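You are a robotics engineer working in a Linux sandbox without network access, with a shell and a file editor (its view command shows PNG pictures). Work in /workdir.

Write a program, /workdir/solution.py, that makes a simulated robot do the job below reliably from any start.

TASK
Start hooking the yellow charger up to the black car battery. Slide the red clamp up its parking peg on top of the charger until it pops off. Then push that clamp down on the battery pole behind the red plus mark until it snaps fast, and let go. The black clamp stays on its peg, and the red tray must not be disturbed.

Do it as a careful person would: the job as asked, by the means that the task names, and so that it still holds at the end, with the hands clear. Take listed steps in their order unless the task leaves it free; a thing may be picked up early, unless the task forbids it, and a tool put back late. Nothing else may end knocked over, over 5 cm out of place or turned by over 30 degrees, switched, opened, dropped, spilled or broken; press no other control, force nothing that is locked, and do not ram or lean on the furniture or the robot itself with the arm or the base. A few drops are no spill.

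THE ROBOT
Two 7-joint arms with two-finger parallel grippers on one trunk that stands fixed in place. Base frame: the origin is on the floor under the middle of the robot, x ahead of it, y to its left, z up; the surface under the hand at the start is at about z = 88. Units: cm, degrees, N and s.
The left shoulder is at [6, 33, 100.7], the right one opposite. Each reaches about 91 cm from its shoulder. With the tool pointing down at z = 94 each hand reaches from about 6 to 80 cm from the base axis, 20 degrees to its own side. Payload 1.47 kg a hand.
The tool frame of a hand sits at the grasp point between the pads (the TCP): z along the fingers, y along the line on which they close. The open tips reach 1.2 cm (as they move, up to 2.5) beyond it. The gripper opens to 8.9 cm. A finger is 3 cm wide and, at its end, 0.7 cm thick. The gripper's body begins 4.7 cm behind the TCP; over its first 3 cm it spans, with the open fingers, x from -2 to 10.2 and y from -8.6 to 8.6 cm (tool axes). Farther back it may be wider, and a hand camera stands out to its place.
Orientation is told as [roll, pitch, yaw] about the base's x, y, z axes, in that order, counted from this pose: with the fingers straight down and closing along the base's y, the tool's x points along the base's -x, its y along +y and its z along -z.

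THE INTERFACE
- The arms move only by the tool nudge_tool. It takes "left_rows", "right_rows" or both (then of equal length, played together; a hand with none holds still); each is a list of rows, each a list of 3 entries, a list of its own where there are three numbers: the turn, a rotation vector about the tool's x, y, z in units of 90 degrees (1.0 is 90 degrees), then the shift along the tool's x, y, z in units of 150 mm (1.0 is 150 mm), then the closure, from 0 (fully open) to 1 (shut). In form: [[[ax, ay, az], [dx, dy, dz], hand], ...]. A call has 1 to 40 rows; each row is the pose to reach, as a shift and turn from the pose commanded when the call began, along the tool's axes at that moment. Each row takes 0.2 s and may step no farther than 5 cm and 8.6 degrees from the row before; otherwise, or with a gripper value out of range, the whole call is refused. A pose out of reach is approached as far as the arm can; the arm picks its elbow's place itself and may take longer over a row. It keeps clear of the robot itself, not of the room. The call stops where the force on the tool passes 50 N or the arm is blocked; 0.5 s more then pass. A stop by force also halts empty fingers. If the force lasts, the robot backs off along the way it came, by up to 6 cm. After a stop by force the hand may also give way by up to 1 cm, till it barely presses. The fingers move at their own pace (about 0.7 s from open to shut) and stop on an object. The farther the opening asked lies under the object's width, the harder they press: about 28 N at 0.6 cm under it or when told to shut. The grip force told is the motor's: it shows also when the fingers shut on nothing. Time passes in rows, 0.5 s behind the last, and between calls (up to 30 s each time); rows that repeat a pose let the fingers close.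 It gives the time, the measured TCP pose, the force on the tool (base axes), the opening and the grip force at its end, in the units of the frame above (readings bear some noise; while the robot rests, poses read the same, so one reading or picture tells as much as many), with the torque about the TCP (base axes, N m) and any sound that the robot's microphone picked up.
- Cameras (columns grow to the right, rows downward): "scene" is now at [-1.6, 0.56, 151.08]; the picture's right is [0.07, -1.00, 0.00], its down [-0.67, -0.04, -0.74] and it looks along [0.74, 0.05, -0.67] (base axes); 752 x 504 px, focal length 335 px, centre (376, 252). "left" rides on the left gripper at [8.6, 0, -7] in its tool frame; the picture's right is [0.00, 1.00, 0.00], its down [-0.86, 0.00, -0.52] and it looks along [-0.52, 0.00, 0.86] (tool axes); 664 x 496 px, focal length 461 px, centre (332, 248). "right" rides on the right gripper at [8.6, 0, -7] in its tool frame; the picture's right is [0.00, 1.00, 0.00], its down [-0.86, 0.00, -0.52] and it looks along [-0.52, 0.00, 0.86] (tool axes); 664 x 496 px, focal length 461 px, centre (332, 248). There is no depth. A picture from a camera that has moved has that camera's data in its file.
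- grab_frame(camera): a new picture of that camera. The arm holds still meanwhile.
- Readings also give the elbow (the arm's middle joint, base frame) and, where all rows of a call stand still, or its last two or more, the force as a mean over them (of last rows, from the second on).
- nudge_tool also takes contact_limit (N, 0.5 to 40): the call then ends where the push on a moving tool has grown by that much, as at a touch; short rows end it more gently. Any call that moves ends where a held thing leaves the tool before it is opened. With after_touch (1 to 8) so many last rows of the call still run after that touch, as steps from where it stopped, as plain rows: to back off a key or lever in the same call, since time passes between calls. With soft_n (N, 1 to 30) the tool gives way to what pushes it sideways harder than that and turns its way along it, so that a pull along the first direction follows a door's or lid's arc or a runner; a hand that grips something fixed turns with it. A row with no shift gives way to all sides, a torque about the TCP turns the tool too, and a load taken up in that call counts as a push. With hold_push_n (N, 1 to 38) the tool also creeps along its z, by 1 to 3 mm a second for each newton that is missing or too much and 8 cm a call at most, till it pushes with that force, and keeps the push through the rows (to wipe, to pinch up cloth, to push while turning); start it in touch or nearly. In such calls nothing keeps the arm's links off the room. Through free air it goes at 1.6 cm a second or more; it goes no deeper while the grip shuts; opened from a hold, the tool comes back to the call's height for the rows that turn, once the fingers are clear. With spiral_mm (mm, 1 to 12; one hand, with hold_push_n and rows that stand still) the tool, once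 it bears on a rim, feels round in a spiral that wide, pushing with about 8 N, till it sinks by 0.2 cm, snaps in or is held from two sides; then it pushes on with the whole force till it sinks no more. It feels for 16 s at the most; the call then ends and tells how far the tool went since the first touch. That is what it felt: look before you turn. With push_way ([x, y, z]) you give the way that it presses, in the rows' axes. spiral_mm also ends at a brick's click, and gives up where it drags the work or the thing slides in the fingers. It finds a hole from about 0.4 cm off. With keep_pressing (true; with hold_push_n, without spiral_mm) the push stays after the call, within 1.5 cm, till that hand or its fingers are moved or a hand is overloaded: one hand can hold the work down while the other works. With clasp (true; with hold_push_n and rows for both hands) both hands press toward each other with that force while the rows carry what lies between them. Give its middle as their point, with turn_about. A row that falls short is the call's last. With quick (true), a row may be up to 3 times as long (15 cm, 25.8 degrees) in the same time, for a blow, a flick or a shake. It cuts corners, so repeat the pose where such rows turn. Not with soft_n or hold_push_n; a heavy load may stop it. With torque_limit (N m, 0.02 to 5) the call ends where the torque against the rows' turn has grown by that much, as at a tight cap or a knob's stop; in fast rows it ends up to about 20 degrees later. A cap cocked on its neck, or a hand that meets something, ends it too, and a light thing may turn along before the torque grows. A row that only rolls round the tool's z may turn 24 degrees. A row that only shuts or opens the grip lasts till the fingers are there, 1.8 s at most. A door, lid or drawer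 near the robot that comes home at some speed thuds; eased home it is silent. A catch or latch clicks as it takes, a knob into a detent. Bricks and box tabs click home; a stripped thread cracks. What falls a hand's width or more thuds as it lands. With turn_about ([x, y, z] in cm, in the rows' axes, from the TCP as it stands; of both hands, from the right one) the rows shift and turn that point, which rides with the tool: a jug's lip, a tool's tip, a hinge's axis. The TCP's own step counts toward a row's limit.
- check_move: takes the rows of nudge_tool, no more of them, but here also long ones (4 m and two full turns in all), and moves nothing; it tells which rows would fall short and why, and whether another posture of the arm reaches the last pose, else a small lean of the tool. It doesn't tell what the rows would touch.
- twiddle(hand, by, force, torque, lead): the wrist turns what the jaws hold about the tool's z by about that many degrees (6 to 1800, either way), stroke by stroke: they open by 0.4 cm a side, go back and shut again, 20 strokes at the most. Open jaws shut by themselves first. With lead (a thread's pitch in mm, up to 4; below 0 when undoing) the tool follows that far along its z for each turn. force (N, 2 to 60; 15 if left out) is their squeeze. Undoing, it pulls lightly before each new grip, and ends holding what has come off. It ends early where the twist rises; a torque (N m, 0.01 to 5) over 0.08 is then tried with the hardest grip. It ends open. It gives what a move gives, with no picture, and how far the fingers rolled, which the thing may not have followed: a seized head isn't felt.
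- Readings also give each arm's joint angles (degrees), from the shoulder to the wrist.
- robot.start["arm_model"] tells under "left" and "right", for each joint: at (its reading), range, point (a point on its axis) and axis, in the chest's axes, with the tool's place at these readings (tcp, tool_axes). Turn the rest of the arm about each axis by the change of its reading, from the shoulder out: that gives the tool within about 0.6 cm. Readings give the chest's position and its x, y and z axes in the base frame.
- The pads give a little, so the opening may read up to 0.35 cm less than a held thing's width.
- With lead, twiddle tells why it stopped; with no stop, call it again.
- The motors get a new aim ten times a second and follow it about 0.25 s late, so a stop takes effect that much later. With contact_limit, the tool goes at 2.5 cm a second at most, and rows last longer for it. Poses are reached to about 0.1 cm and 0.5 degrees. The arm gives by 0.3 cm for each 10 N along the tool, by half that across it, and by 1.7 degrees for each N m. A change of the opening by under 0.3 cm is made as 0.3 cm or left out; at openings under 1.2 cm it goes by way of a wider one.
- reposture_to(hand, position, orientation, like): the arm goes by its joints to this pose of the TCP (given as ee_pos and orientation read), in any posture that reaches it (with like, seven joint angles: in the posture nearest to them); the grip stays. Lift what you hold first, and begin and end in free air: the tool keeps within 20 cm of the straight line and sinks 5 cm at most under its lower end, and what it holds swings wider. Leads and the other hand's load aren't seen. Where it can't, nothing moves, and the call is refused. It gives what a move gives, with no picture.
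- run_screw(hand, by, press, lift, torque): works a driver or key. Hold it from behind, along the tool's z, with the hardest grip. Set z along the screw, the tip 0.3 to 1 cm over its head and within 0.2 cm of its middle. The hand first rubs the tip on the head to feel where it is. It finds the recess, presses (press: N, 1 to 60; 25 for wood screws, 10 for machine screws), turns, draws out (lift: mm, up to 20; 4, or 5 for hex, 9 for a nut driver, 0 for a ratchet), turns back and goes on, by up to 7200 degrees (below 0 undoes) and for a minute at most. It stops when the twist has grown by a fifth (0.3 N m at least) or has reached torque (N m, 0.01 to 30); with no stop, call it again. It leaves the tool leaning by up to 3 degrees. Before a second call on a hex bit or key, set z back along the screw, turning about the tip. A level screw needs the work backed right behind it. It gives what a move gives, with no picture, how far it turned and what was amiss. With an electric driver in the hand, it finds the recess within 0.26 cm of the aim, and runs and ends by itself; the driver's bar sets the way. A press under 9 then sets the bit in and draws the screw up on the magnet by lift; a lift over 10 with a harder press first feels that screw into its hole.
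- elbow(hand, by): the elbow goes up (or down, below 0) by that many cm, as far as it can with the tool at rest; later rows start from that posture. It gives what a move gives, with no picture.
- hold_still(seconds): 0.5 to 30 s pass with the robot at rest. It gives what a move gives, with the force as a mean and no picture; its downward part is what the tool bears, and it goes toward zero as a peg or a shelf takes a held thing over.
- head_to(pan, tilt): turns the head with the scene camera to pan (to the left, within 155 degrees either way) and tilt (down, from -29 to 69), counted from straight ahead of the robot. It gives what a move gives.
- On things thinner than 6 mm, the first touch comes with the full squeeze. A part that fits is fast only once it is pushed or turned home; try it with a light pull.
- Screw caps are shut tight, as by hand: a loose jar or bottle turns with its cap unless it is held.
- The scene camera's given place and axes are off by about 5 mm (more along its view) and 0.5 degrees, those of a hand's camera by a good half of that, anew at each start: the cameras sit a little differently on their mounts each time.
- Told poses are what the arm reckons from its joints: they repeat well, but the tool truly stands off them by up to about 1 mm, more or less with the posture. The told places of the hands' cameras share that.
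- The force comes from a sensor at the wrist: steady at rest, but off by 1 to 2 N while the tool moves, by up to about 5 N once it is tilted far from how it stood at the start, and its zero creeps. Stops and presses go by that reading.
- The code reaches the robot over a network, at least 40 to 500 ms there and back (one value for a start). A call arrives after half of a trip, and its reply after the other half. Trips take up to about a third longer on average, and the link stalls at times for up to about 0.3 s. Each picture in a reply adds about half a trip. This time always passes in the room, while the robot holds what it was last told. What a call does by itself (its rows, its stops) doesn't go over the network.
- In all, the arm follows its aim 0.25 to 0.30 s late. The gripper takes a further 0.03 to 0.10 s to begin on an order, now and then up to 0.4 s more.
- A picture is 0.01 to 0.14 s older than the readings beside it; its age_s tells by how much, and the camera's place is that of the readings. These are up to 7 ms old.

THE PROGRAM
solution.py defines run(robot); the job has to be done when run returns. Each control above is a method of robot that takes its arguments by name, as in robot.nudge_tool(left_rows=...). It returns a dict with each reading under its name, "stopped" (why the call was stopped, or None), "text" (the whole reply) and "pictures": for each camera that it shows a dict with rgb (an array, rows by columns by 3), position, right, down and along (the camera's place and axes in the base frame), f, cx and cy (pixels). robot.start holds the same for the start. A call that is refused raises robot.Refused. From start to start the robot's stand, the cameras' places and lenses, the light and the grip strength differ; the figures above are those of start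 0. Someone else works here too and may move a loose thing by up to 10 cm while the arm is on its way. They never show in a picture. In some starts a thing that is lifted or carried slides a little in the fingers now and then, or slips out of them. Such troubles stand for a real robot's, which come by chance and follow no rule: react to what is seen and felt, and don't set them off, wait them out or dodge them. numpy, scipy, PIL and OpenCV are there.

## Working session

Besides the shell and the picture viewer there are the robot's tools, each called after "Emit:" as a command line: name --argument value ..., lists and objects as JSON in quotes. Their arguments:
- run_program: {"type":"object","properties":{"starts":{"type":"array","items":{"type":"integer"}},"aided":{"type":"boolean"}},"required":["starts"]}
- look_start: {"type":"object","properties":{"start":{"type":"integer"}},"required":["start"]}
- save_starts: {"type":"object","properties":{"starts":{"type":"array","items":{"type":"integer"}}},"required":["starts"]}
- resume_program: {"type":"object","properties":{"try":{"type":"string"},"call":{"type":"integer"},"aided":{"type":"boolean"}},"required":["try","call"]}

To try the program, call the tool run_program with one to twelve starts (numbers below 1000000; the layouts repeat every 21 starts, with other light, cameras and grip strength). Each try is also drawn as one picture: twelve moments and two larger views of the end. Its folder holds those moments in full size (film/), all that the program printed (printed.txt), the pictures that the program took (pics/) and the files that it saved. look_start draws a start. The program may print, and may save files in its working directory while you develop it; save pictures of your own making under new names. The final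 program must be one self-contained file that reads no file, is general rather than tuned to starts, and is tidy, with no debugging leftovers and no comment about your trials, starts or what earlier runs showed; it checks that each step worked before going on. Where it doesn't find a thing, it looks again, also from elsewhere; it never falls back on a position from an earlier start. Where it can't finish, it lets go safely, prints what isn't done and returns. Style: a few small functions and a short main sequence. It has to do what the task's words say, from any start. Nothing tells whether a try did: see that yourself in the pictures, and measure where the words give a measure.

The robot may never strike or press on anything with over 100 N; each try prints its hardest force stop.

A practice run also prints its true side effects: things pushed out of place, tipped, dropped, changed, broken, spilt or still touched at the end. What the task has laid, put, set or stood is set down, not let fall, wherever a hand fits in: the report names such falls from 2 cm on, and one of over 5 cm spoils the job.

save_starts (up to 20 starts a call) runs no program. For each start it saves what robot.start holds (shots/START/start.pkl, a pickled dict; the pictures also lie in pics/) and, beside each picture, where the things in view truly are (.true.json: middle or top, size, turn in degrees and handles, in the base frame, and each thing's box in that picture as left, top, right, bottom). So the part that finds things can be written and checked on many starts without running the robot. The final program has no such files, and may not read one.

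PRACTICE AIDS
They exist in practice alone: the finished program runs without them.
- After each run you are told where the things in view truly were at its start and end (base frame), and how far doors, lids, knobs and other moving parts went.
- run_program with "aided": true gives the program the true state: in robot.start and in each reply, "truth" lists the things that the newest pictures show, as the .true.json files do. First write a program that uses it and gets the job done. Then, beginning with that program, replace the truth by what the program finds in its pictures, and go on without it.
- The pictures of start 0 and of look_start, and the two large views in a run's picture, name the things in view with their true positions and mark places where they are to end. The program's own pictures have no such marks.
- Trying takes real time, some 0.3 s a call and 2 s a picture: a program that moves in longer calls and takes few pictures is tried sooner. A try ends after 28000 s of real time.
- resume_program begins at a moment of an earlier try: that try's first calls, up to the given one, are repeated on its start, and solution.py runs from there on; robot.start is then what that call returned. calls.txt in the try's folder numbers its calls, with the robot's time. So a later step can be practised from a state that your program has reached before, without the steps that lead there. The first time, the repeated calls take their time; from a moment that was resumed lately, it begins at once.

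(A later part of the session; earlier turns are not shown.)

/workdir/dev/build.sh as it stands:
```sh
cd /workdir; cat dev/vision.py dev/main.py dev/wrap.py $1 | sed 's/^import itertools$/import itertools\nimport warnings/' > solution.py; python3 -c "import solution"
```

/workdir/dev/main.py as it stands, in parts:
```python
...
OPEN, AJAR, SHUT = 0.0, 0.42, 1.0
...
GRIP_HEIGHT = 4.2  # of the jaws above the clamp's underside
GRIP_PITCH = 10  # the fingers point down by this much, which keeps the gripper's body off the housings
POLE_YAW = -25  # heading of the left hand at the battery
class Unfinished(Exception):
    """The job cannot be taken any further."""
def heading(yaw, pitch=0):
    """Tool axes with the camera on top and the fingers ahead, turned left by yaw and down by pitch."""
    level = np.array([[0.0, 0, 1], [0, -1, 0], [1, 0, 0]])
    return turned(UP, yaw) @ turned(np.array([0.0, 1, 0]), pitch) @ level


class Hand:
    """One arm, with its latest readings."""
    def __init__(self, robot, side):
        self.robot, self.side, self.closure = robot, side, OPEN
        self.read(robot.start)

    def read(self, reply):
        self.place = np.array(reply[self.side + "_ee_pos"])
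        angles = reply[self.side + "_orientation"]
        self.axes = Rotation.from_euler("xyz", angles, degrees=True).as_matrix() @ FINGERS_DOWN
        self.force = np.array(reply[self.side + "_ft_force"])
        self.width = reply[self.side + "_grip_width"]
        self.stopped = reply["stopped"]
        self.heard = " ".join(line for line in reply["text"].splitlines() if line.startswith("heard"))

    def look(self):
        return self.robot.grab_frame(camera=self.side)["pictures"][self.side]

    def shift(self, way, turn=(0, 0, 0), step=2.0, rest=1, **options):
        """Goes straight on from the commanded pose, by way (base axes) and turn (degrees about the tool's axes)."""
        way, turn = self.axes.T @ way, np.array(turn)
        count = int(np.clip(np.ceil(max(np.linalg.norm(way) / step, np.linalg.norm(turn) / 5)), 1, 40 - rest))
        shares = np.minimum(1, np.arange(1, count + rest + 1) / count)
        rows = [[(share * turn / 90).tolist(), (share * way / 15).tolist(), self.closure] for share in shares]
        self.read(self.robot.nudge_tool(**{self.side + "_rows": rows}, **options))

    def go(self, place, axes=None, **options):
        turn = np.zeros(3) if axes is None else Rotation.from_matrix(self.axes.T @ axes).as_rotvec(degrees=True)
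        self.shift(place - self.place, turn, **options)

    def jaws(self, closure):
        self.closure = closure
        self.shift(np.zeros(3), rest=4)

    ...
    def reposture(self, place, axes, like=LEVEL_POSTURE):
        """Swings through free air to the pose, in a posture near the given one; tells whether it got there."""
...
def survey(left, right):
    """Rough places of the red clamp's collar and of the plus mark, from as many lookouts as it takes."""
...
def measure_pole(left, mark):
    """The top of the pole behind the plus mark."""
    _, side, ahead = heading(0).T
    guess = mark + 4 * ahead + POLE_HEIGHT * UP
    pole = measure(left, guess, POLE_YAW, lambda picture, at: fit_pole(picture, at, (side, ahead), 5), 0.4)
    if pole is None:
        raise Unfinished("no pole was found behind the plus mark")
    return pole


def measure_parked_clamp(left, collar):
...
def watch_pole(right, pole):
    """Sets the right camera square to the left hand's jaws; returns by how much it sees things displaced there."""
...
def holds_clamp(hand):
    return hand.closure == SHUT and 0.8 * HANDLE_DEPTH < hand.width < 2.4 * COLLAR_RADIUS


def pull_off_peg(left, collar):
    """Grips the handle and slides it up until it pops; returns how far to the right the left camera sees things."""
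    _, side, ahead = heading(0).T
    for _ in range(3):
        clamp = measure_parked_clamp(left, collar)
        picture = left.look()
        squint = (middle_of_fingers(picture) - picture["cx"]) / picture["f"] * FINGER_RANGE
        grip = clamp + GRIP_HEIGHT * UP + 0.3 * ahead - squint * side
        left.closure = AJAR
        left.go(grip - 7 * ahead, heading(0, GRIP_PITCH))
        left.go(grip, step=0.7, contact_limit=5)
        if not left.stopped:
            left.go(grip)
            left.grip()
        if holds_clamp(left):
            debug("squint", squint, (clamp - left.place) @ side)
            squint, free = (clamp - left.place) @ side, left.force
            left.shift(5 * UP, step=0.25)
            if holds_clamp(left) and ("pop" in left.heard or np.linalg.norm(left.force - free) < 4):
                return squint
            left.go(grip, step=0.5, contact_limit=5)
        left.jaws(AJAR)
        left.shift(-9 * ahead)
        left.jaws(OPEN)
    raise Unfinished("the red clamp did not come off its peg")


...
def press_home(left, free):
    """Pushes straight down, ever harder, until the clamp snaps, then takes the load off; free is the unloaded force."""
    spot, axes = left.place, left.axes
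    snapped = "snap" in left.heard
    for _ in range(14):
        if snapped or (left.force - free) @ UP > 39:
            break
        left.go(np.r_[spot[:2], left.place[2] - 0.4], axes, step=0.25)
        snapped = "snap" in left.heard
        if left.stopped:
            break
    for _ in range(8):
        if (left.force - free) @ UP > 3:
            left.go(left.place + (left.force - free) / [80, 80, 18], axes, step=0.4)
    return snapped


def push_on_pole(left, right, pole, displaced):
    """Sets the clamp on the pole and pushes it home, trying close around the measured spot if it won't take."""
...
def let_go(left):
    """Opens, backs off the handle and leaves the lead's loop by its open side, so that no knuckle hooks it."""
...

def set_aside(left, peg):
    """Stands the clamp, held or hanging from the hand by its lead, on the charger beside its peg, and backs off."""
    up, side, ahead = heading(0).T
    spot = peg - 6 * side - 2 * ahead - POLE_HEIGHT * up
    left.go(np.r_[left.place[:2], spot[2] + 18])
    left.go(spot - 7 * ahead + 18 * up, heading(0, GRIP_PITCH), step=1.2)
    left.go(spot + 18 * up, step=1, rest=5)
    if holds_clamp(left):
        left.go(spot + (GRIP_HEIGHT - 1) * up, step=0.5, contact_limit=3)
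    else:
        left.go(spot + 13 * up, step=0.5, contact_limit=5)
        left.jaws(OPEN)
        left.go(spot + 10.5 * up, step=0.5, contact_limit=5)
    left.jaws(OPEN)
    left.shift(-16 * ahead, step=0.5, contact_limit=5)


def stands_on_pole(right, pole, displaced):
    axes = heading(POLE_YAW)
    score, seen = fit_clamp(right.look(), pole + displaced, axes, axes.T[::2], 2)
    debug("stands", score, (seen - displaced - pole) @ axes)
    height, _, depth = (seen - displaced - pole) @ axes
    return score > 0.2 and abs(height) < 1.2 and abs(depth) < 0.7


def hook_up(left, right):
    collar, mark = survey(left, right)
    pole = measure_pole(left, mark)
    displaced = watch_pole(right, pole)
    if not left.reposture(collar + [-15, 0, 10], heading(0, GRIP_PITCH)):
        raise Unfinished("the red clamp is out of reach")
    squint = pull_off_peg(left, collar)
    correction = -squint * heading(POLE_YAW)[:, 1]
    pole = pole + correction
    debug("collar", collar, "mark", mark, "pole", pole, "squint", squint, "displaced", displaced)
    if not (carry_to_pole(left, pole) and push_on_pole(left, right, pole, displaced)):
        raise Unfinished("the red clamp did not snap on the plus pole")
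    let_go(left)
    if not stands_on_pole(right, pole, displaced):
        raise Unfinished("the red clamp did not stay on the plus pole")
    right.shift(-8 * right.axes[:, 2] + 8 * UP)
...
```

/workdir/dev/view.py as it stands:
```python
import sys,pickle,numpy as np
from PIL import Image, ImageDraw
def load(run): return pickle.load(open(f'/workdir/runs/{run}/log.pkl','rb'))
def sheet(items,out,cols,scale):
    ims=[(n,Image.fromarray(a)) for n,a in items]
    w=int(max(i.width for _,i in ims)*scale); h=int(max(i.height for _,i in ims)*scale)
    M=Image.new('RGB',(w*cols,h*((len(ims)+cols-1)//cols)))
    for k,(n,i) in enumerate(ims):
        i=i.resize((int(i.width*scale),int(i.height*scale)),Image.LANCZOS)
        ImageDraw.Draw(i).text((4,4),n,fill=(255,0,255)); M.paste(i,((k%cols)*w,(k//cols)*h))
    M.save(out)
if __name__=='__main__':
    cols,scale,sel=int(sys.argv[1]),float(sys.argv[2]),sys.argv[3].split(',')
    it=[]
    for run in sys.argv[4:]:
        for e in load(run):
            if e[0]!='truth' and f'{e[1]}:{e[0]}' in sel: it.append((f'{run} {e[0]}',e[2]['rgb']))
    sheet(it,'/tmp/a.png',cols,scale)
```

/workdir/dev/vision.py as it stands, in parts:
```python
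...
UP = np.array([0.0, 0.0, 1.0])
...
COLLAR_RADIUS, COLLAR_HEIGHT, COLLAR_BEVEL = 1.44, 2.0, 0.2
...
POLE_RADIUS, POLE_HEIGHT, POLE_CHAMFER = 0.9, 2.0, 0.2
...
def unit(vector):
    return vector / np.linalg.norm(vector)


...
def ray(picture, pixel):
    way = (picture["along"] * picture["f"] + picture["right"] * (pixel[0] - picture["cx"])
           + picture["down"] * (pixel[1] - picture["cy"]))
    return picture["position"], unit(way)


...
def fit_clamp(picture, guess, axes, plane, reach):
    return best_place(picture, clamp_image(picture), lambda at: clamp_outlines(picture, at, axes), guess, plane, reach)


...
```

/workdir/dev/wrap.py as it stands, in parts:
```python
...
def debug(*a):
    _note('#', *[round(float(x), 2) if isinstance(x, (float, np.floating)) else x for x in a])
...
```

View /tmp/a.png

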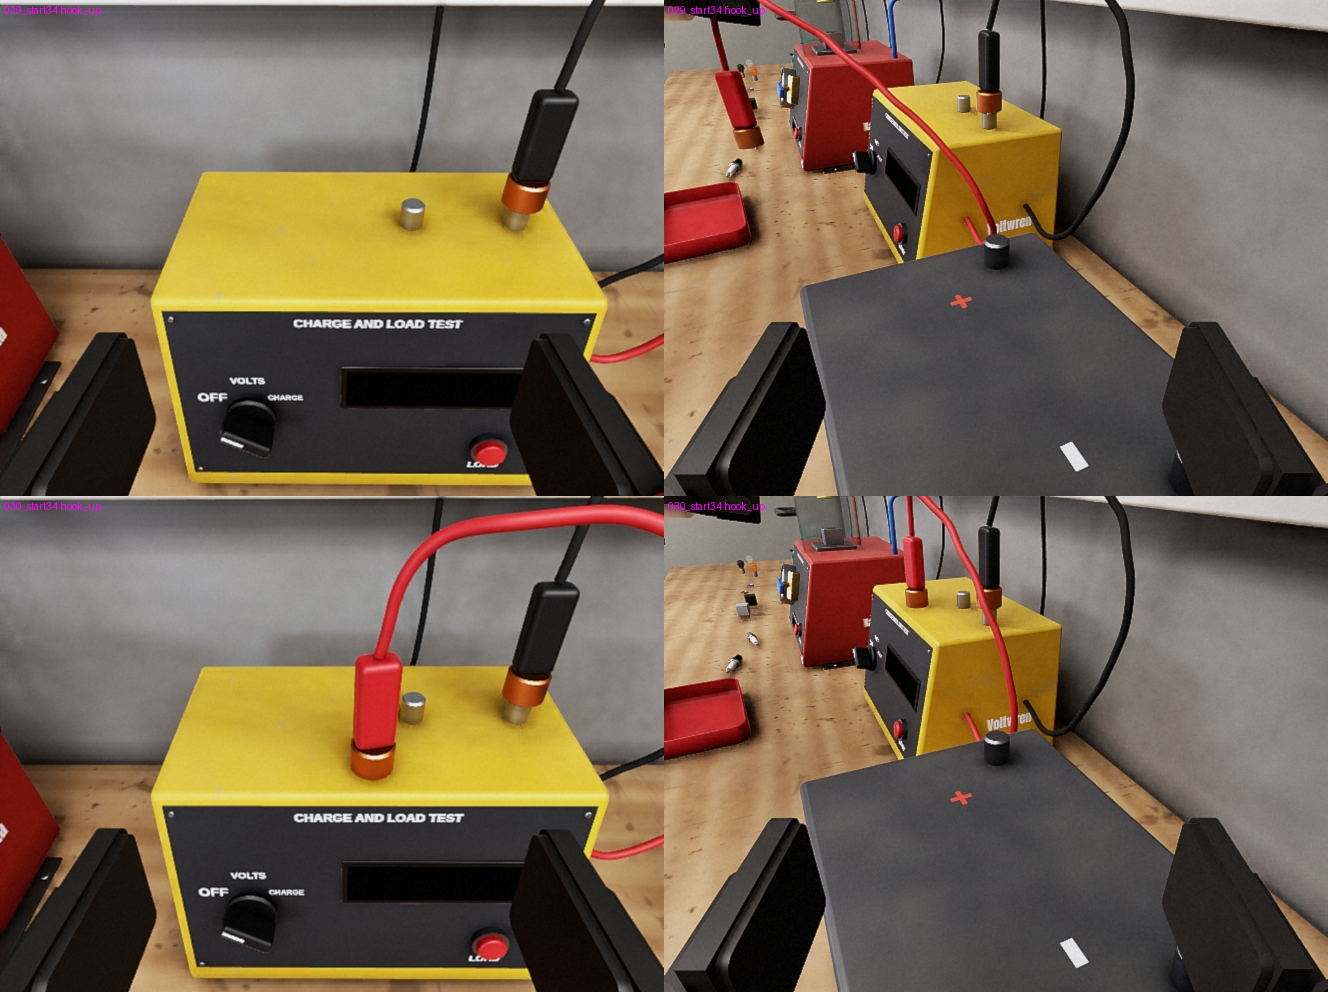

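```bash
cd /workdir && tail -18 runs/029_start34/calls.txt | cut -c1-150
cat > dev/x3.py <<'E'

def aim(hand, eye, target):
    d = unit(np.array(target) - eye)
    yaw = np.degrees(np.arctan2(d[1], d[0])); pitch = -np.degrees(np.arcsin(d[2])) - 31
    ax = heading(yaw, pitch)
    return np.array(eye) - ax @ [8.6, 0, -7], ax
def hook_up(left, right):
    p, ax = aim(right, [62., -8, 130], left.place + [-3, 0, 0])
    debug(p, right.place)
    right.go(right.place + 8 * UP)
    right.go(p, ax)
    right.look(); left.look()
    for i in range(3):
        left.shift(np.array([-2.5, 0, 0]), step=0.5)
        right.look(); left.look()
E
sh dev/build.sh dev/x3.py
```

```text
20 32.5 s nudge_tool
21 33.5 s nudge_tool
22 38.6 s nudge_tool
23 43.5 s nudge_tool
24 45.4 s nudge_tool
25 48.2 s nudge_tool
26 51.7 s nudge_tool
27 53.0 s nudge_tool
28 57.8 s nudge_tool
29 61.8 s nudge_tool
30 64.7 s nudge_tool
31 67.0 s nudge_tool
32 68.9 s nudge_tool
33 70.5 s nudge_tool
34 77.8 s nudge_tool
35 79.3 s nudge_tool
36 79.4 s grab_frame
37 79.7 s grab_frame
```

Emit:
resume_program --try "029_start34" --call 33

```text
start 34: the program ran to its end; ended at 85 s after 13 calls; force stops 0; side effects: booster plus lead is still touched; picture: runs/031_start34/film.png
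truly, at the start (base frame, cm): battery plus pole middle [68.6, -16.0, 106.5], turned -90.0 degrees; minus clamp middle [79.6, 9.0, 113.3], turned -90.0 degrees; parts tray middle [42.6, 37.0, 89.5], turned -86.0 degrees
truly, at the end (base frame, cm): plus clamp peg middle [79.6, 17.0, 108.0], turned -90.0 degrees; battery plus pole middle [68.6, -16.0, 106.5], turned -90.0 degrees; minus clamp middle [79.6, 9.0, 113.3], turned -90.0 degrees; parts tray middle [42.6, 37.0, 89.5], turned -86.0 degrees; plus clamp middle [67.8, 19.3, 106.2], turned -63.0 degrees; plus lead middle [71.4, 5.3, 111.2]; minus lead middle [82.1, -3.1, 112.9]; charger mode switch middle [68.0, 29.0, 97.5], turned to 0.0 degrees (shut 0.0, open 120.0); load test key middle [67.7, 11.0, 94.2], slid to -0.0 (shut 0.0, open 0.4); spark plug box middle [77.4, 22.5, 151.5], turned -91.0 degrees; spark plug box middle [77.6, 27.6, 151.5], turned -90.0 degrees; spark plug box middle [83.5, 22.5, 151.5], turned -93.0 degrees; spark plug box middle [83.6, 27.5, 151.5], turned -93.0 degrees; spark plug box middle [83.8, 32.4, 151.5], turned -87.0 degrees; spray can middle [80.6, -3.1, 157.7], turned -93.0 degrees; spray can middle [80.4, 5.9, 157.7], turned -93.0 degrees
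truly, parts that move: charger mode switch turns from 0 (shut) to 120 (open) degrees: 0 at the start, 0 to 0 on the way, 0 at the end; load test key slides from 0 (shut) to 4 (open) mm: -0 at the start, -0 to -0 on the way, -0 at the end
The red clamp is fast on the plus pole.
```

```bash
cd /workdir && python3 dev/view.py 4 0.6 right:hook_up,left:hook_up 031_start34; cat runs/031*/log.txt
```

```text
# [ 65.17  -0.15 122.83] [ 59.84 -33.97 114.79]
1 hook_up r 72.2 [59.85, -34.01, 122.77] F [-0.3, 0.9, -0.4] w 8.87 [64.7, 0.3, -0.0] T [0.05, -0.06, -0.08] q [-3, 4, -26, 105, 89, 95, -109] 
2 hook_up r 76.7 [64.98, -0.08, 122.9] F [0.1, 1.0, -0.6] w 8.87 [68.1, -10.6, 0.1] T [0.1, -0.07, -0.01] q [18, 11, -3, 101, 117, 61, -122] 
5 hook_up l 79.0 [75.05, 22.98, 117.57] F [-0.1, 0.0, -1.4] w 8.87 [0.2, 9.9, -0.1] T [0.05, -0.11, -0.04] q [72, 34, -73, 91, 138, 3, -105] 
8 hook_up l 81.5 [72.59, 23.0, 117.49] F [-0.2, 0.0, -1.3] w 8.87 [0.3, 9.9, -0.1] T [0.05, -0.09, -0.02] q [80, 32, -79, 97, 143, 4, -112] 
11 hook_up l 84.0 [70.05, 23.0, 117.54] F [-0.2, -0.3, -1.1] w 8.87 [0.2, 9.9, -0.1] T [0.06, -0.08, 0.02] q [90, 32, -87, 102, 145, 4, -113] 
```

View /tmp/a.png

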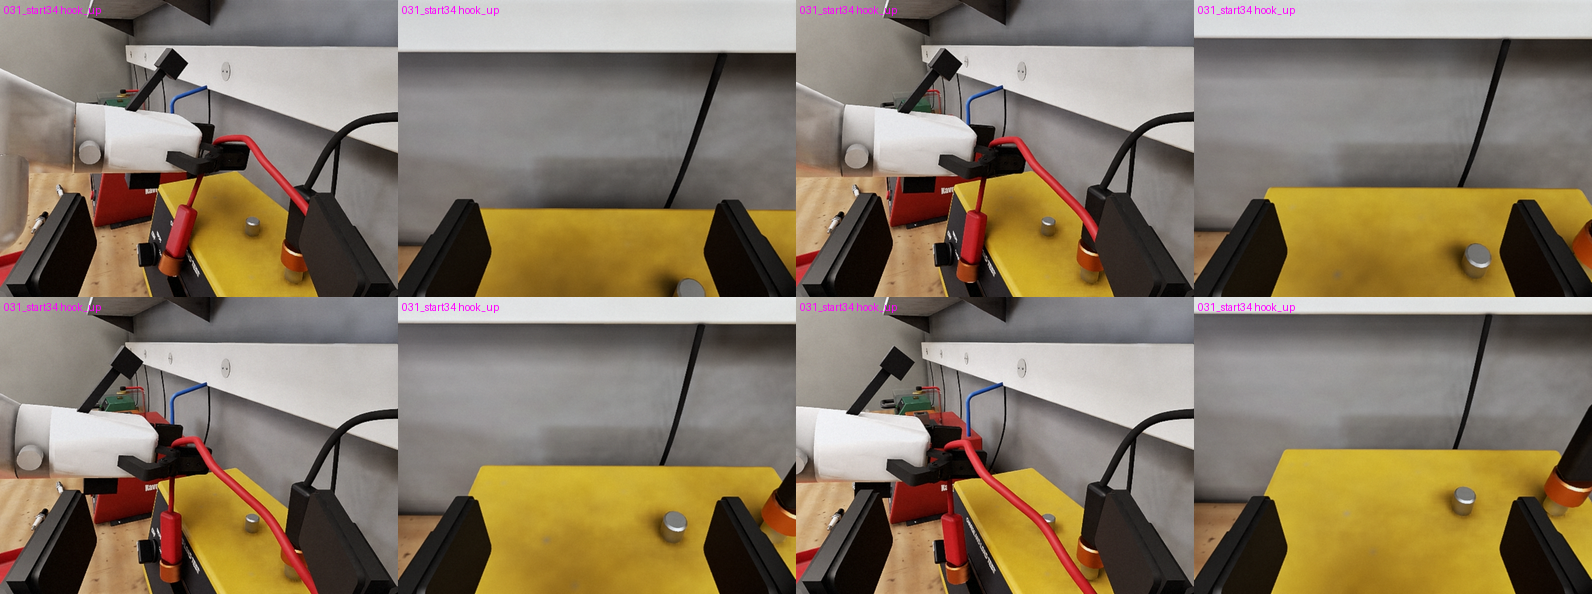

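```bash
cd /workdir && cat > dev/x3.py <<'E'

def aim(hand, eye, target):
    d = unit(np.array(target) - eye)
    yaw = np.degrees(np.arctan2(d[1], d[0])); pitch = -np.degrees(np.arcsin(d[2])) - 31
    ax = heading(yaw, pitch)
    return np.array(eye) - ax @ [8.6, 0, -7], ax
def hook_up(left, right):
    left.closure = SHUT
    p, ax = aim(right, [62., -10, 128], [76, 22, 114])
    right.go(right.place + 8 * UP)
    right.go(p, ax)
    left.go(np.array([74, 25, 127.]))
    left.go(np.array([81, 25, 127.]), step=1)
    for i in range(11):
        r = left.robot.nudge_tool(left_rows=[[[0,0,0],[0,0,0],1]]*5)
        if i == 0: debug(r['text'], list(r))
        debug(r['left_ee_pos'], r['left_ft_force'], r['left_ft_torque'])
        right.look()
        left.shift(-1.2 * UP, step=0.5, rest=4)
E
sh dev/build.sh dev/x3.py
```

```text
(no output)
```

Emit:
resume_program --try "029_start34" --call 28

```text
start 34: the program ran to its end; ended at 112 s after 37 calls; force stops 0; side effects: booster plus is still touched; booster plus lead is still touched; picture: runs/032_start34/film.png
truly, at the start (base frame, cm): battery plus pole middle [68.6, -16.0, 106.5], turned -90.0 degrees; minus clamp middle [79.6, 9.0, 113.3], turned -90.0 degrees; parts tray middle [42.6, 37.0, 89.5], turned -86.0 degrees
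truly, at the end (base frame, cm): plus clamp peg middle [79.6, 17.0, 108.0], turned -90.0 degrees; battery plus pole middle [68.6, -16.0, 106.5], turned -90.0 degrees; minus clamp middle [79.6, 9.0, 113.3], turned -90.0 degrees; parts tray middle [42.6, 37.0, 89.5], turned -86.0 degrees; plus clamp middle [75.2, 22.9, 111.1], turned -63.0 degrees; plus lead middle [77.2, 8.5, 112.6]; minus lead middle [82.1, -3.1, 112.9]; charger mode switch middle [68.0, 29.0, 97.5], turned to 0.0 degrees (shut 0.0, open 120.0); load test key middle [67.7, 11.0, 94.2], slid to -0.0 (shut 0.0, open 0.4); spark plug box middle [83.6, 27.5, 151.5], turned -93.0 degrees; spark plug box middle [83.5, 22.5, 151.5], turned -93.0 degrees; spark plug box middle [77.6, 27.6, 151.5], turned -90.0 degrees; spark plug box middle [77.4, 22.5, 151.5], turned -91.0 degrees; spark plug box middle [83.8, 32.4, 151.5], turned -87.0 degrees; spark plug box middle [83.6, 37.7, 151.5], turned -87.0 degrees; spark plug box middle [83.4, 42.4, 151.5], turned -94.0 degrees
truly, parts that move: charger mode switch turns from 0 (shut) to 120 (open) degrees: 0 at the start, 0 to 0 on the way, 0 at the end; load test key slides from 0 (shut) to 4 (open) mm: -0 at the start, -0 to -0 on the way, -0 at the end
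The red clamp is fast on the plus pole.
```

```bash
cd /workdir && python3 dev/view.py 4 0.6 right:hook_up,left:hook_up 032_start34; cut -c1-200 runs/032*/log.txt
```

```text
1 hook_up r 59.5 [59.78, -33.94, 122.77] F [-0.1, 0.7, -0.7] w 8.87 [64.8, 0.3, -0.0] T [0.08, -0.07, -0.04] q [-3, 4, -26, 105, 89, 94, -109] 
2 hook_up r 63.7 [65.24, -2.4, 120.67] F [0.0, 0.7, -0.7] w 8.87 [66.6, -9.2, 0.1] T [0.1, -0.08, -0.02] q [17, 10, -4, 105, 116, 63, -124] 
3 hook_up l 65.2 [74.03, 25.07, 127.0] F [0.1, -0.7, -2.2] w 0.0 [0.3, 9.9, -0.2] T [0.09, -0.08, -0.07] q [21, 13, -3, 80, 110, -19, -106] 
4 hook_up l 67.5 [80.99, 24.92, 126.99] F [0.0, -0.4, -1.8] w 0.0 [0.1, 10.1, -0.2] T [0.07, -0.07, -0.08] q [4, 42, 29, 31, 123, -35, -145] 
5 hook_up l 69.9 [80.99, 24.98, 126.92] F [-0.2, -0.4, -1.8] w 0.0 [0.2, 10.1, -0.2] T [0.06, -0.1, -0.05] q [4, 41, 28, 33, 123, -34, -144] 
# t: 69.9
left_ee_pos: [80.99, 24.98, 126.92]
left_orientation: [1.0, 79.9, -178.8]
left_ft_force: [-0.2, -0.4, -1.8]
left_mean force: [-0.04, -0.28, -1.86]
left_ft_torque: [0.06, -0.1, -0.05]
left_grip_width: 0.0
left_finger_force: 22.7
left_joint angles: [4.7, 41.3, 28.3, 33.1, 123.4, -34.8, -144.0]
left_elbow: [28.51, 28.71, 119.73]
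right_ee_pos: [65.25, -2.45, 120.68]
right_orientation: [-179.3, 80.8, 67.2]
right_ft_force: [0.2, 1.0, -0.8]
right_mean force: [0.13, 1.02, -0.71]
right_ft_torque: [0.12, -0.08, 0.01]
right_grip_width: 8.87
right_finger_force: 0.0
right_joint angles: [17.3, 10.3, -4.7, 105.0, 116.9, 63.1, -124.5]
right_elbow: [16.01, -30.3, 128.59]
left joints allow a turn about the tool's z of: [40.0, -330.0]
chest position: [0.02, 0.01, 100.69]
chest axes: [[1.0, 0.0, 0.0], [0.0, 1.0, 0.0], [0.0, 0.0, 1.0]]
head pan, tilt: [21.7, 35.1] ['stopped', 'text', 't', 'left_ee_pos', 'left_orientation', 'left_ft_force', 'left_mean force', 'left_ft_torque', 'left_grip_width', 'left_finger_force', 'left_joint angle
# [80.99, 24.98, 126.92] [-0.2, -0.4, -1.8] [0.06, -0.1, -0.05]
7 hook_up l 72.2 [80.94, 24.93, 125.71] F [-0.4, -0.2, -1.4] w 0.0 [0.1, 10.0, -0.2] T [0.06, -0.08, -0.06] q [6, 34, 19, 46, 122, -28, -133] 
8 hook_up l 73.9 [80.94, 24.93, 125.71] F [-0.5, -0.3, -1.5] w 0.0 [0.2, 10.0, -0.2] T [0.06, -0.09, -0.06] q [6, 34, 19, 46, 122, -28, -133] 
# [80.94, 24.93, 125.71] [-0.5, -0.3, -1.5] [0.06, -0.09, -0.06]
10 hook_up l 76.2 [80.89, 24.93, 124.52] F [-0.4, -0.6, -1.4] w 0.0 [0.2, 10.0, -0.2] T [0.08, -0.09, 0.0] q [9, 31, 11, 54, 121, -23, -126] 
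11 hook_up l 77.8 [80.92, 24.93, 124.52] F [-0.3, -0.3, -1.5] w 0.0 [0.1, 10.0, -0.2] T [0.07, -0.1, -0.06] q [9, 31, 12, 54, 121, -23, -126] 
# [80.92, 24.93, 124.52] [-0.3, -0.3, -1.5] [0.07, -0.1, -0.06]
13 hook_up l 80.2 [80.96, 24.93, 123.34] F [-0.5, -0.2, -1.5] w 0.0 [0.2, 9.9, -0.2] T [0.07, -0.13, -0.05] q [14, 29, 3, 60, 119, -19, -119] 
14 hook_up l 81.8 [80.96, 24.92, 123.34] F [-0.7, -0.2, -1.5] w 0.0 [0.2, 9.9, -0.2] T [0.06, -0.12, -0.07] q [14, 29, 3, 60, 119, -19, -119] 
# [80.96, 24.92, 123.34] [-0.7, -0.2, -1.5] [0.06, -0.12, -0.07]
16 hook_up l 84.1 [80.94, 24.94, 122.16] F [-0.4, -0.2, -1.7] w 0.0 [0.2, 9.9, -0.2] T [0.06, -0.16, -0.04] q [22, 28, -9, 65, 118, -15, -112] 
17 hook_up l 85.8 [80.94, 24.94, 122.16] F [-0.4, -0.3, -1.7] w 0.0 [0.1, 9.9, -0.2] T [0.06, -0.16, -0.04] q [22, 28, -9, 65, 118, -15, -112] 
# [80.94, 24.94, 122.16] [-0.4, -0.3, -1.7] [0.06, -0.16, -0.04]
19 hook_up l 88.0 [80.92, 24.94, 120.93] F [0.2, 0.2, -0.1] w 0.0 [0.2, 10.1, -0.2] T [0.05, -0.09, -0.04] q [30, 29, -21, 68, 122, -11, -110] 
20 hook_up l 89.7 [80.95, 24.94, 120.95] F [0.1, -0.2, -1.4] w 0.0 [0.3, 10.0, -0.2] T [0.05, -0.15, -0.03] q [30, 29, -21, 68, 122, -11, -110] 
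# [80.95, 24.94, 120.95] [0.1, -0.2, -1.4] [0.05, -0.15, -0.03]
22 hook_up l 92.0 [80.86, 24.94, 119.69] F [-0.1, -0.4, -0.6] w 0.0 [0.3, 10.0, -0.3] T [0.02, -0.09, 0.03] q [37, 30, -32, 70, 128, -7, -111] 
23 hook_up l 93.7 [80.86, 24.94, 119.69] F [-0.1, -0.3, -0.6] w 0.0 [0.3, 10.0, -0.3] T [0.02, -0.09, 0.01] q [37, 30, -32, 70, 128, -7, -111] 
# [80.86, 24.94, 119.69] [-0.1, -0.3, -0.6] [0.02, -0.09, 0.01]
25 hook_up l 96.0 [80.96, 24.92, 118.54] F [0.0, 0.0, -0.6] w 0.0 [0.3, 10.0, -0.3] T [0.02, -0.07, -0.04] q [41, 32, -38, 72, 132, -4, -112] 
26 hook_up l 97.7 [80.96, 24.92, 118.54] F [0.0, -0.1, -0.6] w 0.0 [0.3, 10.0, -0.3] T [0.02, -0.08, -0.02] q [40, 32, -38, 72, 132, -4, -112] 
# [80.96, 24.92, 118.54] [0.0, -0.1, -0.6] [0.02, -0.08, -0.02]
28 hook_up l 100.0 [80.9, 24.96, 117.34] F [0.0, 0.4, -0.3] w 0.0 [0.3, 10.0, -0.3] T [0.0, -0.06, -0.09] q [44, 33, -44, 74, 137, -2, -113] 
29 hook_up l 101.6 [80.9, 24.96, 117.34] F [0.1, 0.5, -0.3] w 0.0 [0.2, 10.0, -0.3] T [0.0, -0.06, -0.11] q [44, 33, -44, 74, 137, -2, -113] 
# [80.9, 24.96, 117.34] [0.1, 0.5, -0.3] [0.0, -0.06, -0.11]
31 hook_up l 103.9 [80.85, 24.96, 116.17] F [0.0, -0.1, -0.1] w 0.0 [0.2, 10.0, -0.3] T [0.0, -0.03, -0.02] q [47, 34, -48, 76, 141, 0, -115] 
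32 hook_up l 105.6 [80.85, 24.96, 116.17] F [0.1, -0.2, -0.2] w 0.0 [0.3, 10.0, -0.3] T [0.01, -0.03, 0.0] q [47, 34, -48, 76, 141, 0, -115] 
# [80.85, 24.96, 116.17] [0.1, -0.2, -0.2] [0.01, -0.03, 0.0]
34 hook_up l 107.9 [80.82, 25.19, 116.01] F [4.0, 1.2, 12.5] w 0.0 [0.2, 9.9, -0.9] T [-0.26, 0.43, 0.03] q [47, 35, -49, 76, 141, 0, -114] 
35 hook_up l 109.5 [80.82, 25.18, 115.96] F [3.9, 1.0, 11.8] w 0.0 [0.2, 10.0, -0.9] T [-0.26, 0.4, 0.04] q [47, 35, -49, 76, 141, 0, -114] 
# [80.82, 25.18, 115.96] [3.9, 1.0, 11.8] [-0.26, 0.4, 0.04]
37 hook_up l 111.8 [80.89, 25.45, 115.75] F [8.7, 2.8, 21.9] w 0.0 [0.3, 9.7, -1.4] T [-0.48, 0.74, 0.1] q [47, 34, -49, 76, 145, 1, -117] 
```

View /tmp/a.png

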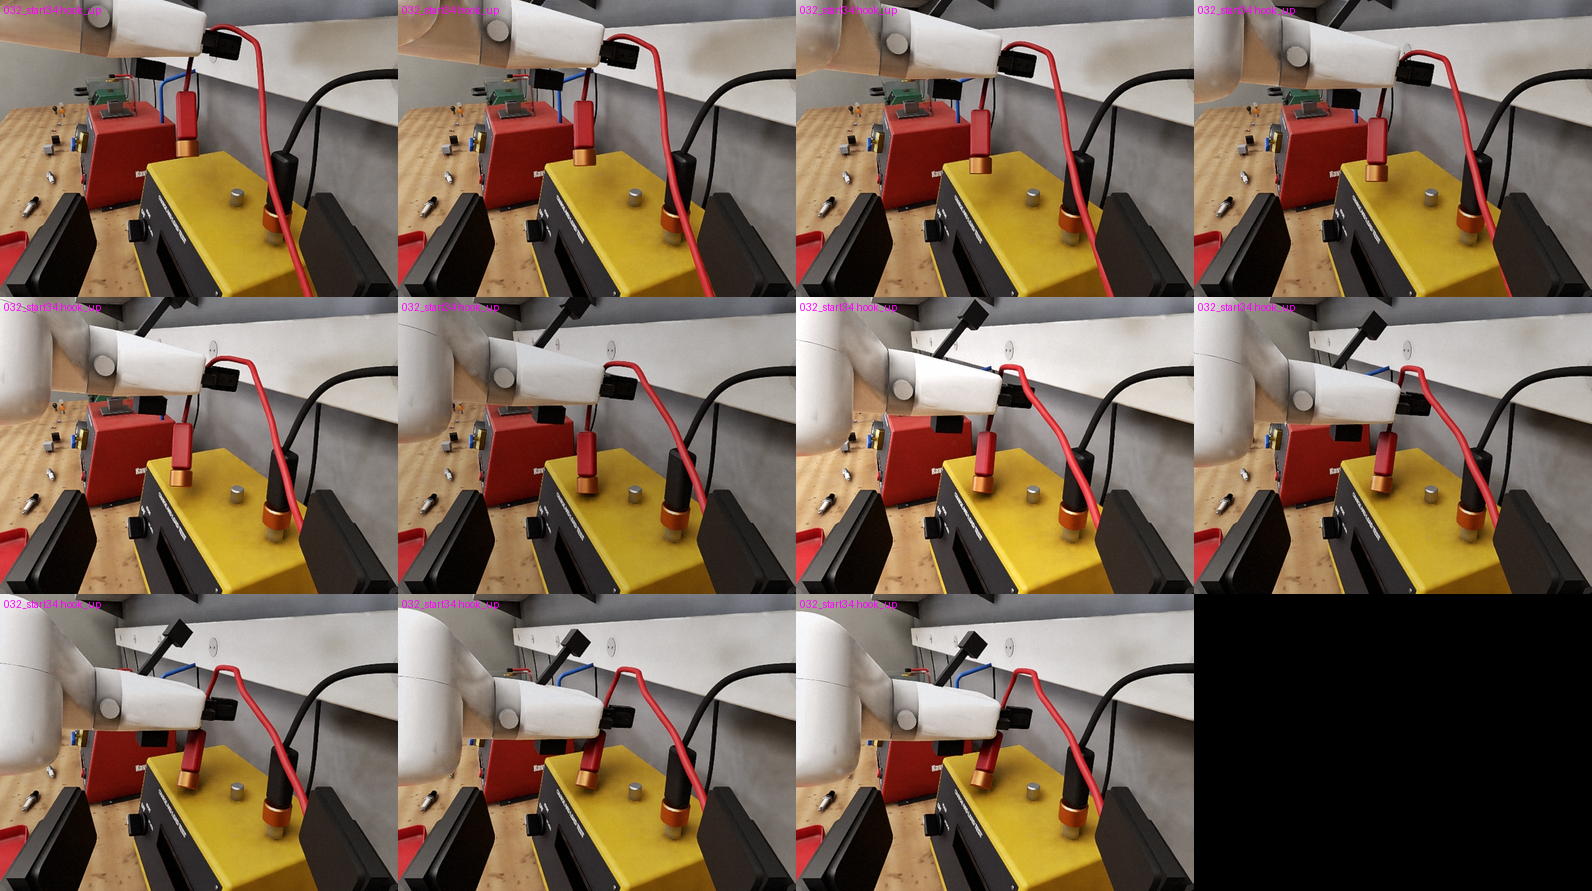

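```bash
cd /workdir && python3 - <<'E'
import sys; sys.path.insert(0,'dev')
import numpy as np, pickle
from vision import *
L=pickle.load(open('runs/029_start34/log.pkl','rb'))
p=[e for e in L if e[1]=='left'][0][2]
for px in [(203,172),(151,298),(606,298),(545,172)]:
    e,w=ray(p,px); print(e+w*(107-e[2])/w[2])
E
```

```text
[ 87.09181463  34.74189878 107.        ]
[ 71.66694792  34.82686618 107.        ]
[ 71.81886184   5.07910612 107.        ]
[ 87.27579338   3.75678121 107.        ]
```

```bash
cd /workdir && cat runs/0[12]*/log.txt | grep -o "'heard[^']*'" | sed 's/[0-9.]\+/N/g' | sort | uniq -c | sort -rn | head -20; cat runs/0[12]*/log.txt | grep -o "\['[^]]*\]$" | sed 's/[0-9.]\+/N/g' | cut -c1-220| sort | uniq -c | sort -rn | head -20; cut -c1-230 runs/024_start47/log.txt
```

```text
     43 'heard: pop'
     38 'heard: snap'
     43 ['heard: pop']
     38 ['heard: snap']
     21 ['stopped in row N (left hand): the force on the tool changed by as much as w']
     17 ['stopped in row N (left hand): the force on the tool changed by as much as ']
      9 ['left hand out of reach, approached as far as the arm can: row N (row N: the arm is stretched; short by N cm and N degrees)']
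      4 ['left hand out of reach, approached as far as the arm can: row N']
      1 ['left hand out of reach, approached as far as the arm can: row N (row N: the']
      1 ['left hand out of reach, approached as far as the arm can: row N (row N: t']
1 survey r 3.5 [49.94, -26.03, 123.96] F [-2.1, 2.1, 0.5] w 8.88 [15.1, 0.0, 0.0] T [-0.05, 0.13, -0.44] q6 18 
3 survey l 9.0 [54.0, 21.98, 124.01] F [3.4, 0.1, 0.7] w 8.88 [-11.8, -0.2, -0.0] T [0.04, 0.11, -0.11] q6 -58 
5 survey l 11.7 [54.03, -3.07, 122.01] F [3.8, -0.1, 0.0] w 8.88 [-31.9, 0.0, 0.0] T [0.01, 0.01, -0.28] q6 -40 
7 measure l 14.3 [60.3, -9.37, 115.63] F [3.5, 0.0, 0.6] w 8.88 [-25.1, 9.9, 0.1] T [0.05, 0.18, -0.23] q6 -35 
9 measure l 16.7 [59.13, -18.85, 114.67] F [3.6, 0.1, 0.7] w 8.88 [-25.1, 10.3, -0.2] T [0.05, 0.19, -0.25] q6 -38 
11 watch_pole r 20.3 [60.52, -34.02, 114.76] F [-1.2, 2.4, 0.1] w 8.88 [65.0, 0.0, 0.0] T [-0.01, 0.06, -0.35] q6 94 
13 hook_up l 23.3 [64.91, 17.13, 119.43] F [2.3, 0.3, 0.6] w 8.88 [-0.0, 9.9, -0.2] T [0.01, 0.15, -0.03] q6 -36 
14 measure l 25.1 [67.81, 22.36, 116.56] F [2.3, 0.7, 0.3] w 8.88 [0.1, 10.2, 0.3] T [0.0, 0.1, -0.1] q6 -33 
16 measure l 28.2 [70.83, 13.53, 115.67] F [2.4, 0.3, 0.8] w 8.88 [-0.1, 10.1, -0.1] T [0.01, 0.18, -0.04] q6 -37 
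19 pull_off_peg l 30.9 [73.15, 16.9, 113.58] F [2.3, 0.4, 0.5] w 5.19 [0.0, 9.8, 0.1] T [0.01, 0.13, -0.05] q6 -37 
20 pull_off_peg l 34.7 [80.12, 16.86, 113.66] F [2.2, 0.5, 0.3] w 5.19 [0.0, 9.8, 0.1] T [0.0, 0.1, -0.07] q6 -29 
21 pull_off_peg l 35.9 [80.06, 16.98, 113.63] F [2.6, 0.3, 0.2] w 5.19 [0.1, 9.8, 0.1] T [0.0, 0.1, -0.04] q6 -29 
22 pull_off_peg l 40.9 [80.06, 16.97, 113.65] F [2.4, 0.4, 0.4] w 2.55 [0.0, 9.8, 0.1] T [0.01, 0.11, -0.07] q6 -29 
# squint -0.24 -0.18
23 pull_off_peg l 45.8 [80.05, 16.95, 118.64] F [2.4, 0.0, -0.6] w 2.55 [0.0, 9.8, 0.1] T [0.04, 0.11, -0.01] q6 -20 ['heard: pop']
# collar [ 79.86  17.32 109.53] mark [ 65.06 -19.02 105.66] pole [ 68.87 -16.06 107.74] squint -0.18 displaced [-0.24  0.11 -0.38]
24 carry_to_pol l 47.8 [71.02, 16.96, 121.63] F [2.8, -0.2, -0.3] w 2.55 [-4.8, 9.9, -0.1] T [0.07, 0.16, -0.01] q6 -25 
25 carry_to_pol l 53.1 [68.81, -16.03, 123.96] F [3.6, 0.6, -0.8] w 2.55 [-25.1, 9.9, -0.0] T [0.07, 0.13, -0.23] q6 1 
26 carry_to_pol l 55.1 [68.82, -16.1, 116.04] F [3.8, 0.2, -0.1] w 2.55 [-25.1, 9.9, -0.1] T [0.05, 0.16, -0.23] q6 -12 
# lean 0.28 [-4.64 -0.    0.38] 8.0
28 straighten l 58.2 [69.16, -16.19, 116.38] F [3.4, 0.3, -0.4] w 2.55 [-25.2, 17.9, -0.2] T [0.04, 0.18, -0.2] q6 3 
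# lean 0.31 [-4.97  0.   -0.22] 0.75
30 push_on_pole l 61.3 [69.01, -16.14, 114.64] F [3.2, -0.1, -0.4] w 2.55 [-25.2, 17.9, -0.3] T [0.04, 0.16, -0.14] q6 0 
31 push_on_pole l 63.1 [69.06, -16.13, 113.75] F [3.4, -0.1, 0.1] w 2.55 [-25.1, 17.9, -0.3] T [0.06, 0.21, -0.16] q6 -1 
32 push_on_pole l 65.2 [69.09, -16.18, 113.07] F [2.9, -0.7, -0.1] w 2.55 [-25.1, 17.9, -0.3] T [0.02, 0.18, -0.13] q6 -2 ['stopped in row 7 (left hand): the force on the tool changed by as much as w']
# touch [0.36 0.02 0.03]
33 press_home l 66.6 [69.06, -16.2, 112.92] F [3.7, -2.0, 2.9] w 2.55 [-25.2, 17.9, -0.2] T [-0.02, 0.2, -0.17] q6 -2 
34 press_home l 68.0 [69.05, -16.17, 112.92] F [3.5, -3.2, 6.9] w 2.55 [-25.3, 17.7, -0.3] T [-0.03, 0.24, -0.15] q6 -3 
35 press_home l 69.3 [69.08, -16.16, 112.91] F [2.4, -2.1, 10.1] w 2.55 [-24.9, 17.7, -0.5] T [0.02, 0.26, -0.16] q6 -2 
36 press_home l 70.7 [69.09, -16.17, 112.9] F [2.5, -2.7, 13.6] w 2.55 [-25.1, 17.8, -0.4] T [-0.01, 0.29, -0.15] q6 -2 
37 press_home l 72.1 [69.04, -16.17, 112.89] F [2.2, -3.0, 17.2] w 2.55 [-25.5, 17.3, -0.2] T [-0.03, 0.34, -0.14] q6 -3 
38 press_home l 73.5 [69.07, -16.26, 112.82] F [3.6, -5.1, 20.9] w 2.55 [-25.0, 17.7, -0.0] T [0.18, 0.36, -0.08] q6 -2 ['heard: snap']
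39 press_home l 75.1 [69.09, -16.29, 112.81] F [1.2, -2.1, 8.7] w 2.55 [-25.0, 18.0, 0.1] T [-0.06, -0.25, -0.08] q6 -2 
40 press_home l 76.5 [69.09, -16.29, 112.81] F [1.3, -1.5, 5.6] w 2.55 [-25.1, 18.2, 0.1] T [0.05, -0.14, -0.11] q6 -1 
41 press_home l 77.7 [69.09, -16.29, 112.81] F [0.4, -0.9, 2.7] w 2.55 [-25.1, 18.3, 0.1] T [0.22, -0.26, -0.09] q6 -1 
42 let_go l 80.0 [69.19, -16.32, 112.62] F [2.9, -0.4, 0.3] w 5.13 [-25.3, 19.0, -1.0] T [0.06, 0.19, -0.13] q6 0 
43 let_go l 82.2 [64.65, -14.17, 112.6] F [3.3, -0.4, 0.6] w 5.13 [-25.3, 19.0, -1.0] T [0.08, 0.24, -0.15] q6 -7 
44 let_go l 85.4 [66.62, -5.16, 116.63] F [3.3, -0.7, 0.7] w 5.13 [-25.2, 19.1, -0.9] T [0.08, 0.26, -0.12] q6 -8 
45 let_go l 91.4 [55.74, -0.06, 119.62] F [2.7, -0.1, 0.6] w 5.13 [-25.2, 19.1, -1.0] T [0.06, 0.21, -0.15] q6 -6 
# stands 0.4 [0.46 0.   0.02]
47 hook_up r 94.0 [57.1, -41.23, 122.78] F [-1.4, 2.3, 0.2] w 8.88 [64.8, 0.0, -0.0] T [-0.02, 0.06, -0.37] q6 104 
```

```bash
cd /workdir && cp dev/main.py dev/main_v2.py && python3 - <<'E'
s=open('dev/main.py').read()
def rep(a,b):
    global s
    assert s.count(a)==1,(s.count(a),a)
    s=s.replace(a,b)
rep('''        self.robot, self.side, self.closure = robot, side, OPEN
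''','''        self.robot, self.side, self.closure, self.last_sound = robot, side, OPEN, None
''')
rep('''        self.heard = " ".join(line for line in reply["text"].splitlines() if line.startswith("heard"))
''','''        heard = " ".join(line for line in reply["text"].splitlines() if line.startswith("heard"))
        self.last_sound = [self.last_sound, *re.findall("pop|snap", heard)][-1]
''')
rep('''    _, side, ahead = heading(0).T
    for _ in range(3):
        clamp = measure_parked_clamp(left, collar)
''','''    _, side, ahead = heading(0).T
    if not left.reposture(collar - 15 * ahead + 10 * UP, heading(0, GRIP_PITCH)):
        raise Unfinished("the red clamp is out of reach")
    for _ in range(3):
        clamp = measure_parked_clamp(left, collar)
''')
rep('''            if holds_clamp(left) and ("pop" in left.heard or np.linalg.norm(left.force - free) < 4):
''','''            if left.last_sound == "pop" or (holds_clamp(left) and np.linalg.norm(left.force - free) < 4):
''')
rep('''    snapped = "snap" in left.heard
    for _ in range(14):
        if snapped or (left.force - free) @ UP > 39:
            break
        left.go(np.r_[spot[:2], left.place[2] - 0.4], axes, step=0.25)
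        snapped = "snap" in left.heard
        if left.stopped:
''','''    for _ in range(14):
        if left.last_sound == "snap" or (left.force - free) @ UP > 39:
            break
        left.go(np.r_[spot[:2], left.place[2] - 0.4], axes, step=0.25)
        if left.stopped:
''')
rep('''    return snapped
''','''    return left.last_sound == "snap"
''')
i=s.index('def set_aside'); 
s=s[:i]+'''def set_aside(left, peg):
    """Stands the clamp, held or dangling from the hand by its lead, on the charger beside its peg, and backs off."""
    up, side, ahead = heading(0).T
    spot = peg - 7 * side + 2 * ahead - POLE_HEIGHT * up
    left.go(np.r_[left.place[:2], spot[2] + 18])
    left.go(spot - 11 * ahead + 18 * up, heading(0, GRIP_PITCH), step=1.2)
    left.go(spot + 18 * up, step=1, rest=5)
    left.go(spot + (GRIP_HEIGHT - 1) * up, step=0.4, contact_limit=3)
    if not holds_clamp(left):
        left.shift(0.8 * up)
    left.jaws(OPEN)
    left.shift(-20 * ahead, step=0.6, contact_limit=5)


def stands_on_pole(right, pole, displaced):
    axes = heading(POLE_YAW)
    for _ in range(3):
        score, seen = fit_clamp(right.look(), pole + displaced, axes, axes.T[::2], 2)
        debug("stands", score, (seen - displaced - pole) @ axes)
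        height, _, depth = (seen - displaced - pole) @ axes
        if score > 0.2 and abs(height) < 1.2 and abs(depth) < 0.7:
            return True
        right.shift(-2 * axes[:, 2] + UP)
    return False


def hook_up(left, right):
    collar, mark = survey(left, right)
    peg = collar - COLLAR_HEIGHT / 2 * UP
    for _ in range(3):
        pole = measure_pole(left, mark)
        displaced = watch_pole(right, pole)
        squint = pull_off_peg(left, collar)
        pole = pole - squint * heading(POLE_YAW)[:, 1]
        debug("collar", collar, "mark", mark, "pole", pole, "squint", squint, "displaced", displaced)
        if carry_to_pole(left, pole) and push_on_pole(left, right, pole, displaced):
            break
        set_aside(left, peg)
        collar, mark = survey(left, right)
    else:
        raise Unfinished("the red clamp did not snap on the plus pole")
    let_go(left)
    if left.last_sound != "snap" or not stands_on_pole(right, pole, displaced):
        raise Unfinished("the red clamp did not stay on the plus pole")
    right.shift(-8 * right.axes[:, 2] + 8 * UP)


def run(robot):
    left, right = Hand(robot, "left"), Hand(robot, "right")
    try:
        hook_up(left, right)
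        print("The red clamp is fast on the plus pole.")
    except (Unfinished, robot.Refused) as trouble:
        print("Not done:", trouble)
'''
open('dev/main.py','w').write(s)
E
cat > dev/build.sh <<'E'
cd /workdir; cat dev/vision.py dev/main.py dev/wrap.py $1 | sed 's/^import itertools$/import itertools\nimport re\nimport warnings/' > solution.py; python3 -c "import solution"
E
cat > dev/x4.py <<'E'

# induced loss of the clamp on the first carry; the share of the way depends on the start's first reading
_carry = carry_to_pole; _dropped = []
def carry_to_pole(left, pole):
    if _dropped: return _carry(left, pole)
    rng = np.random.default_rng(int(1000 * abs(left.robot.start['left_ee_pos'][0] + left.robot.start['left_ee_pos'][1])))
    s = rng.uniform(0, 3); opento = rng.choice([0.2, 0.6, 0.66]); _dropped.append(s)
    _, _, ahead = heading(0).T
    path = [(left.place, 0), (left.place - 9 * ahead + 3 * UP, -5), (pole + (GRIP_HEIGHT + 12) * UP, -25), (pole + (GRIP_HEIGHT + 4) * UP, -25)]
    for i in range(1, 4):
        f = min(1, s - i + 1)
        if f <= 0: break
        left.go(path[i-1][0] + f * (path[i][0] - path[i-1][0]), heading(path[i-1][1] + f * (path[i][1] - path[i-1][1]), 10))
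    left.read(left.robot.nudge_tool(left_rows=[[[0,0,0],[0,0,0],c] for c in [float(opento)]*4+[1]*5]))
    debug('dropped', s, opento, left.width)
    return False
E
sh dev/build.sh; cp solution.py dev/sol_dev.py
```

```text
(no output)
```

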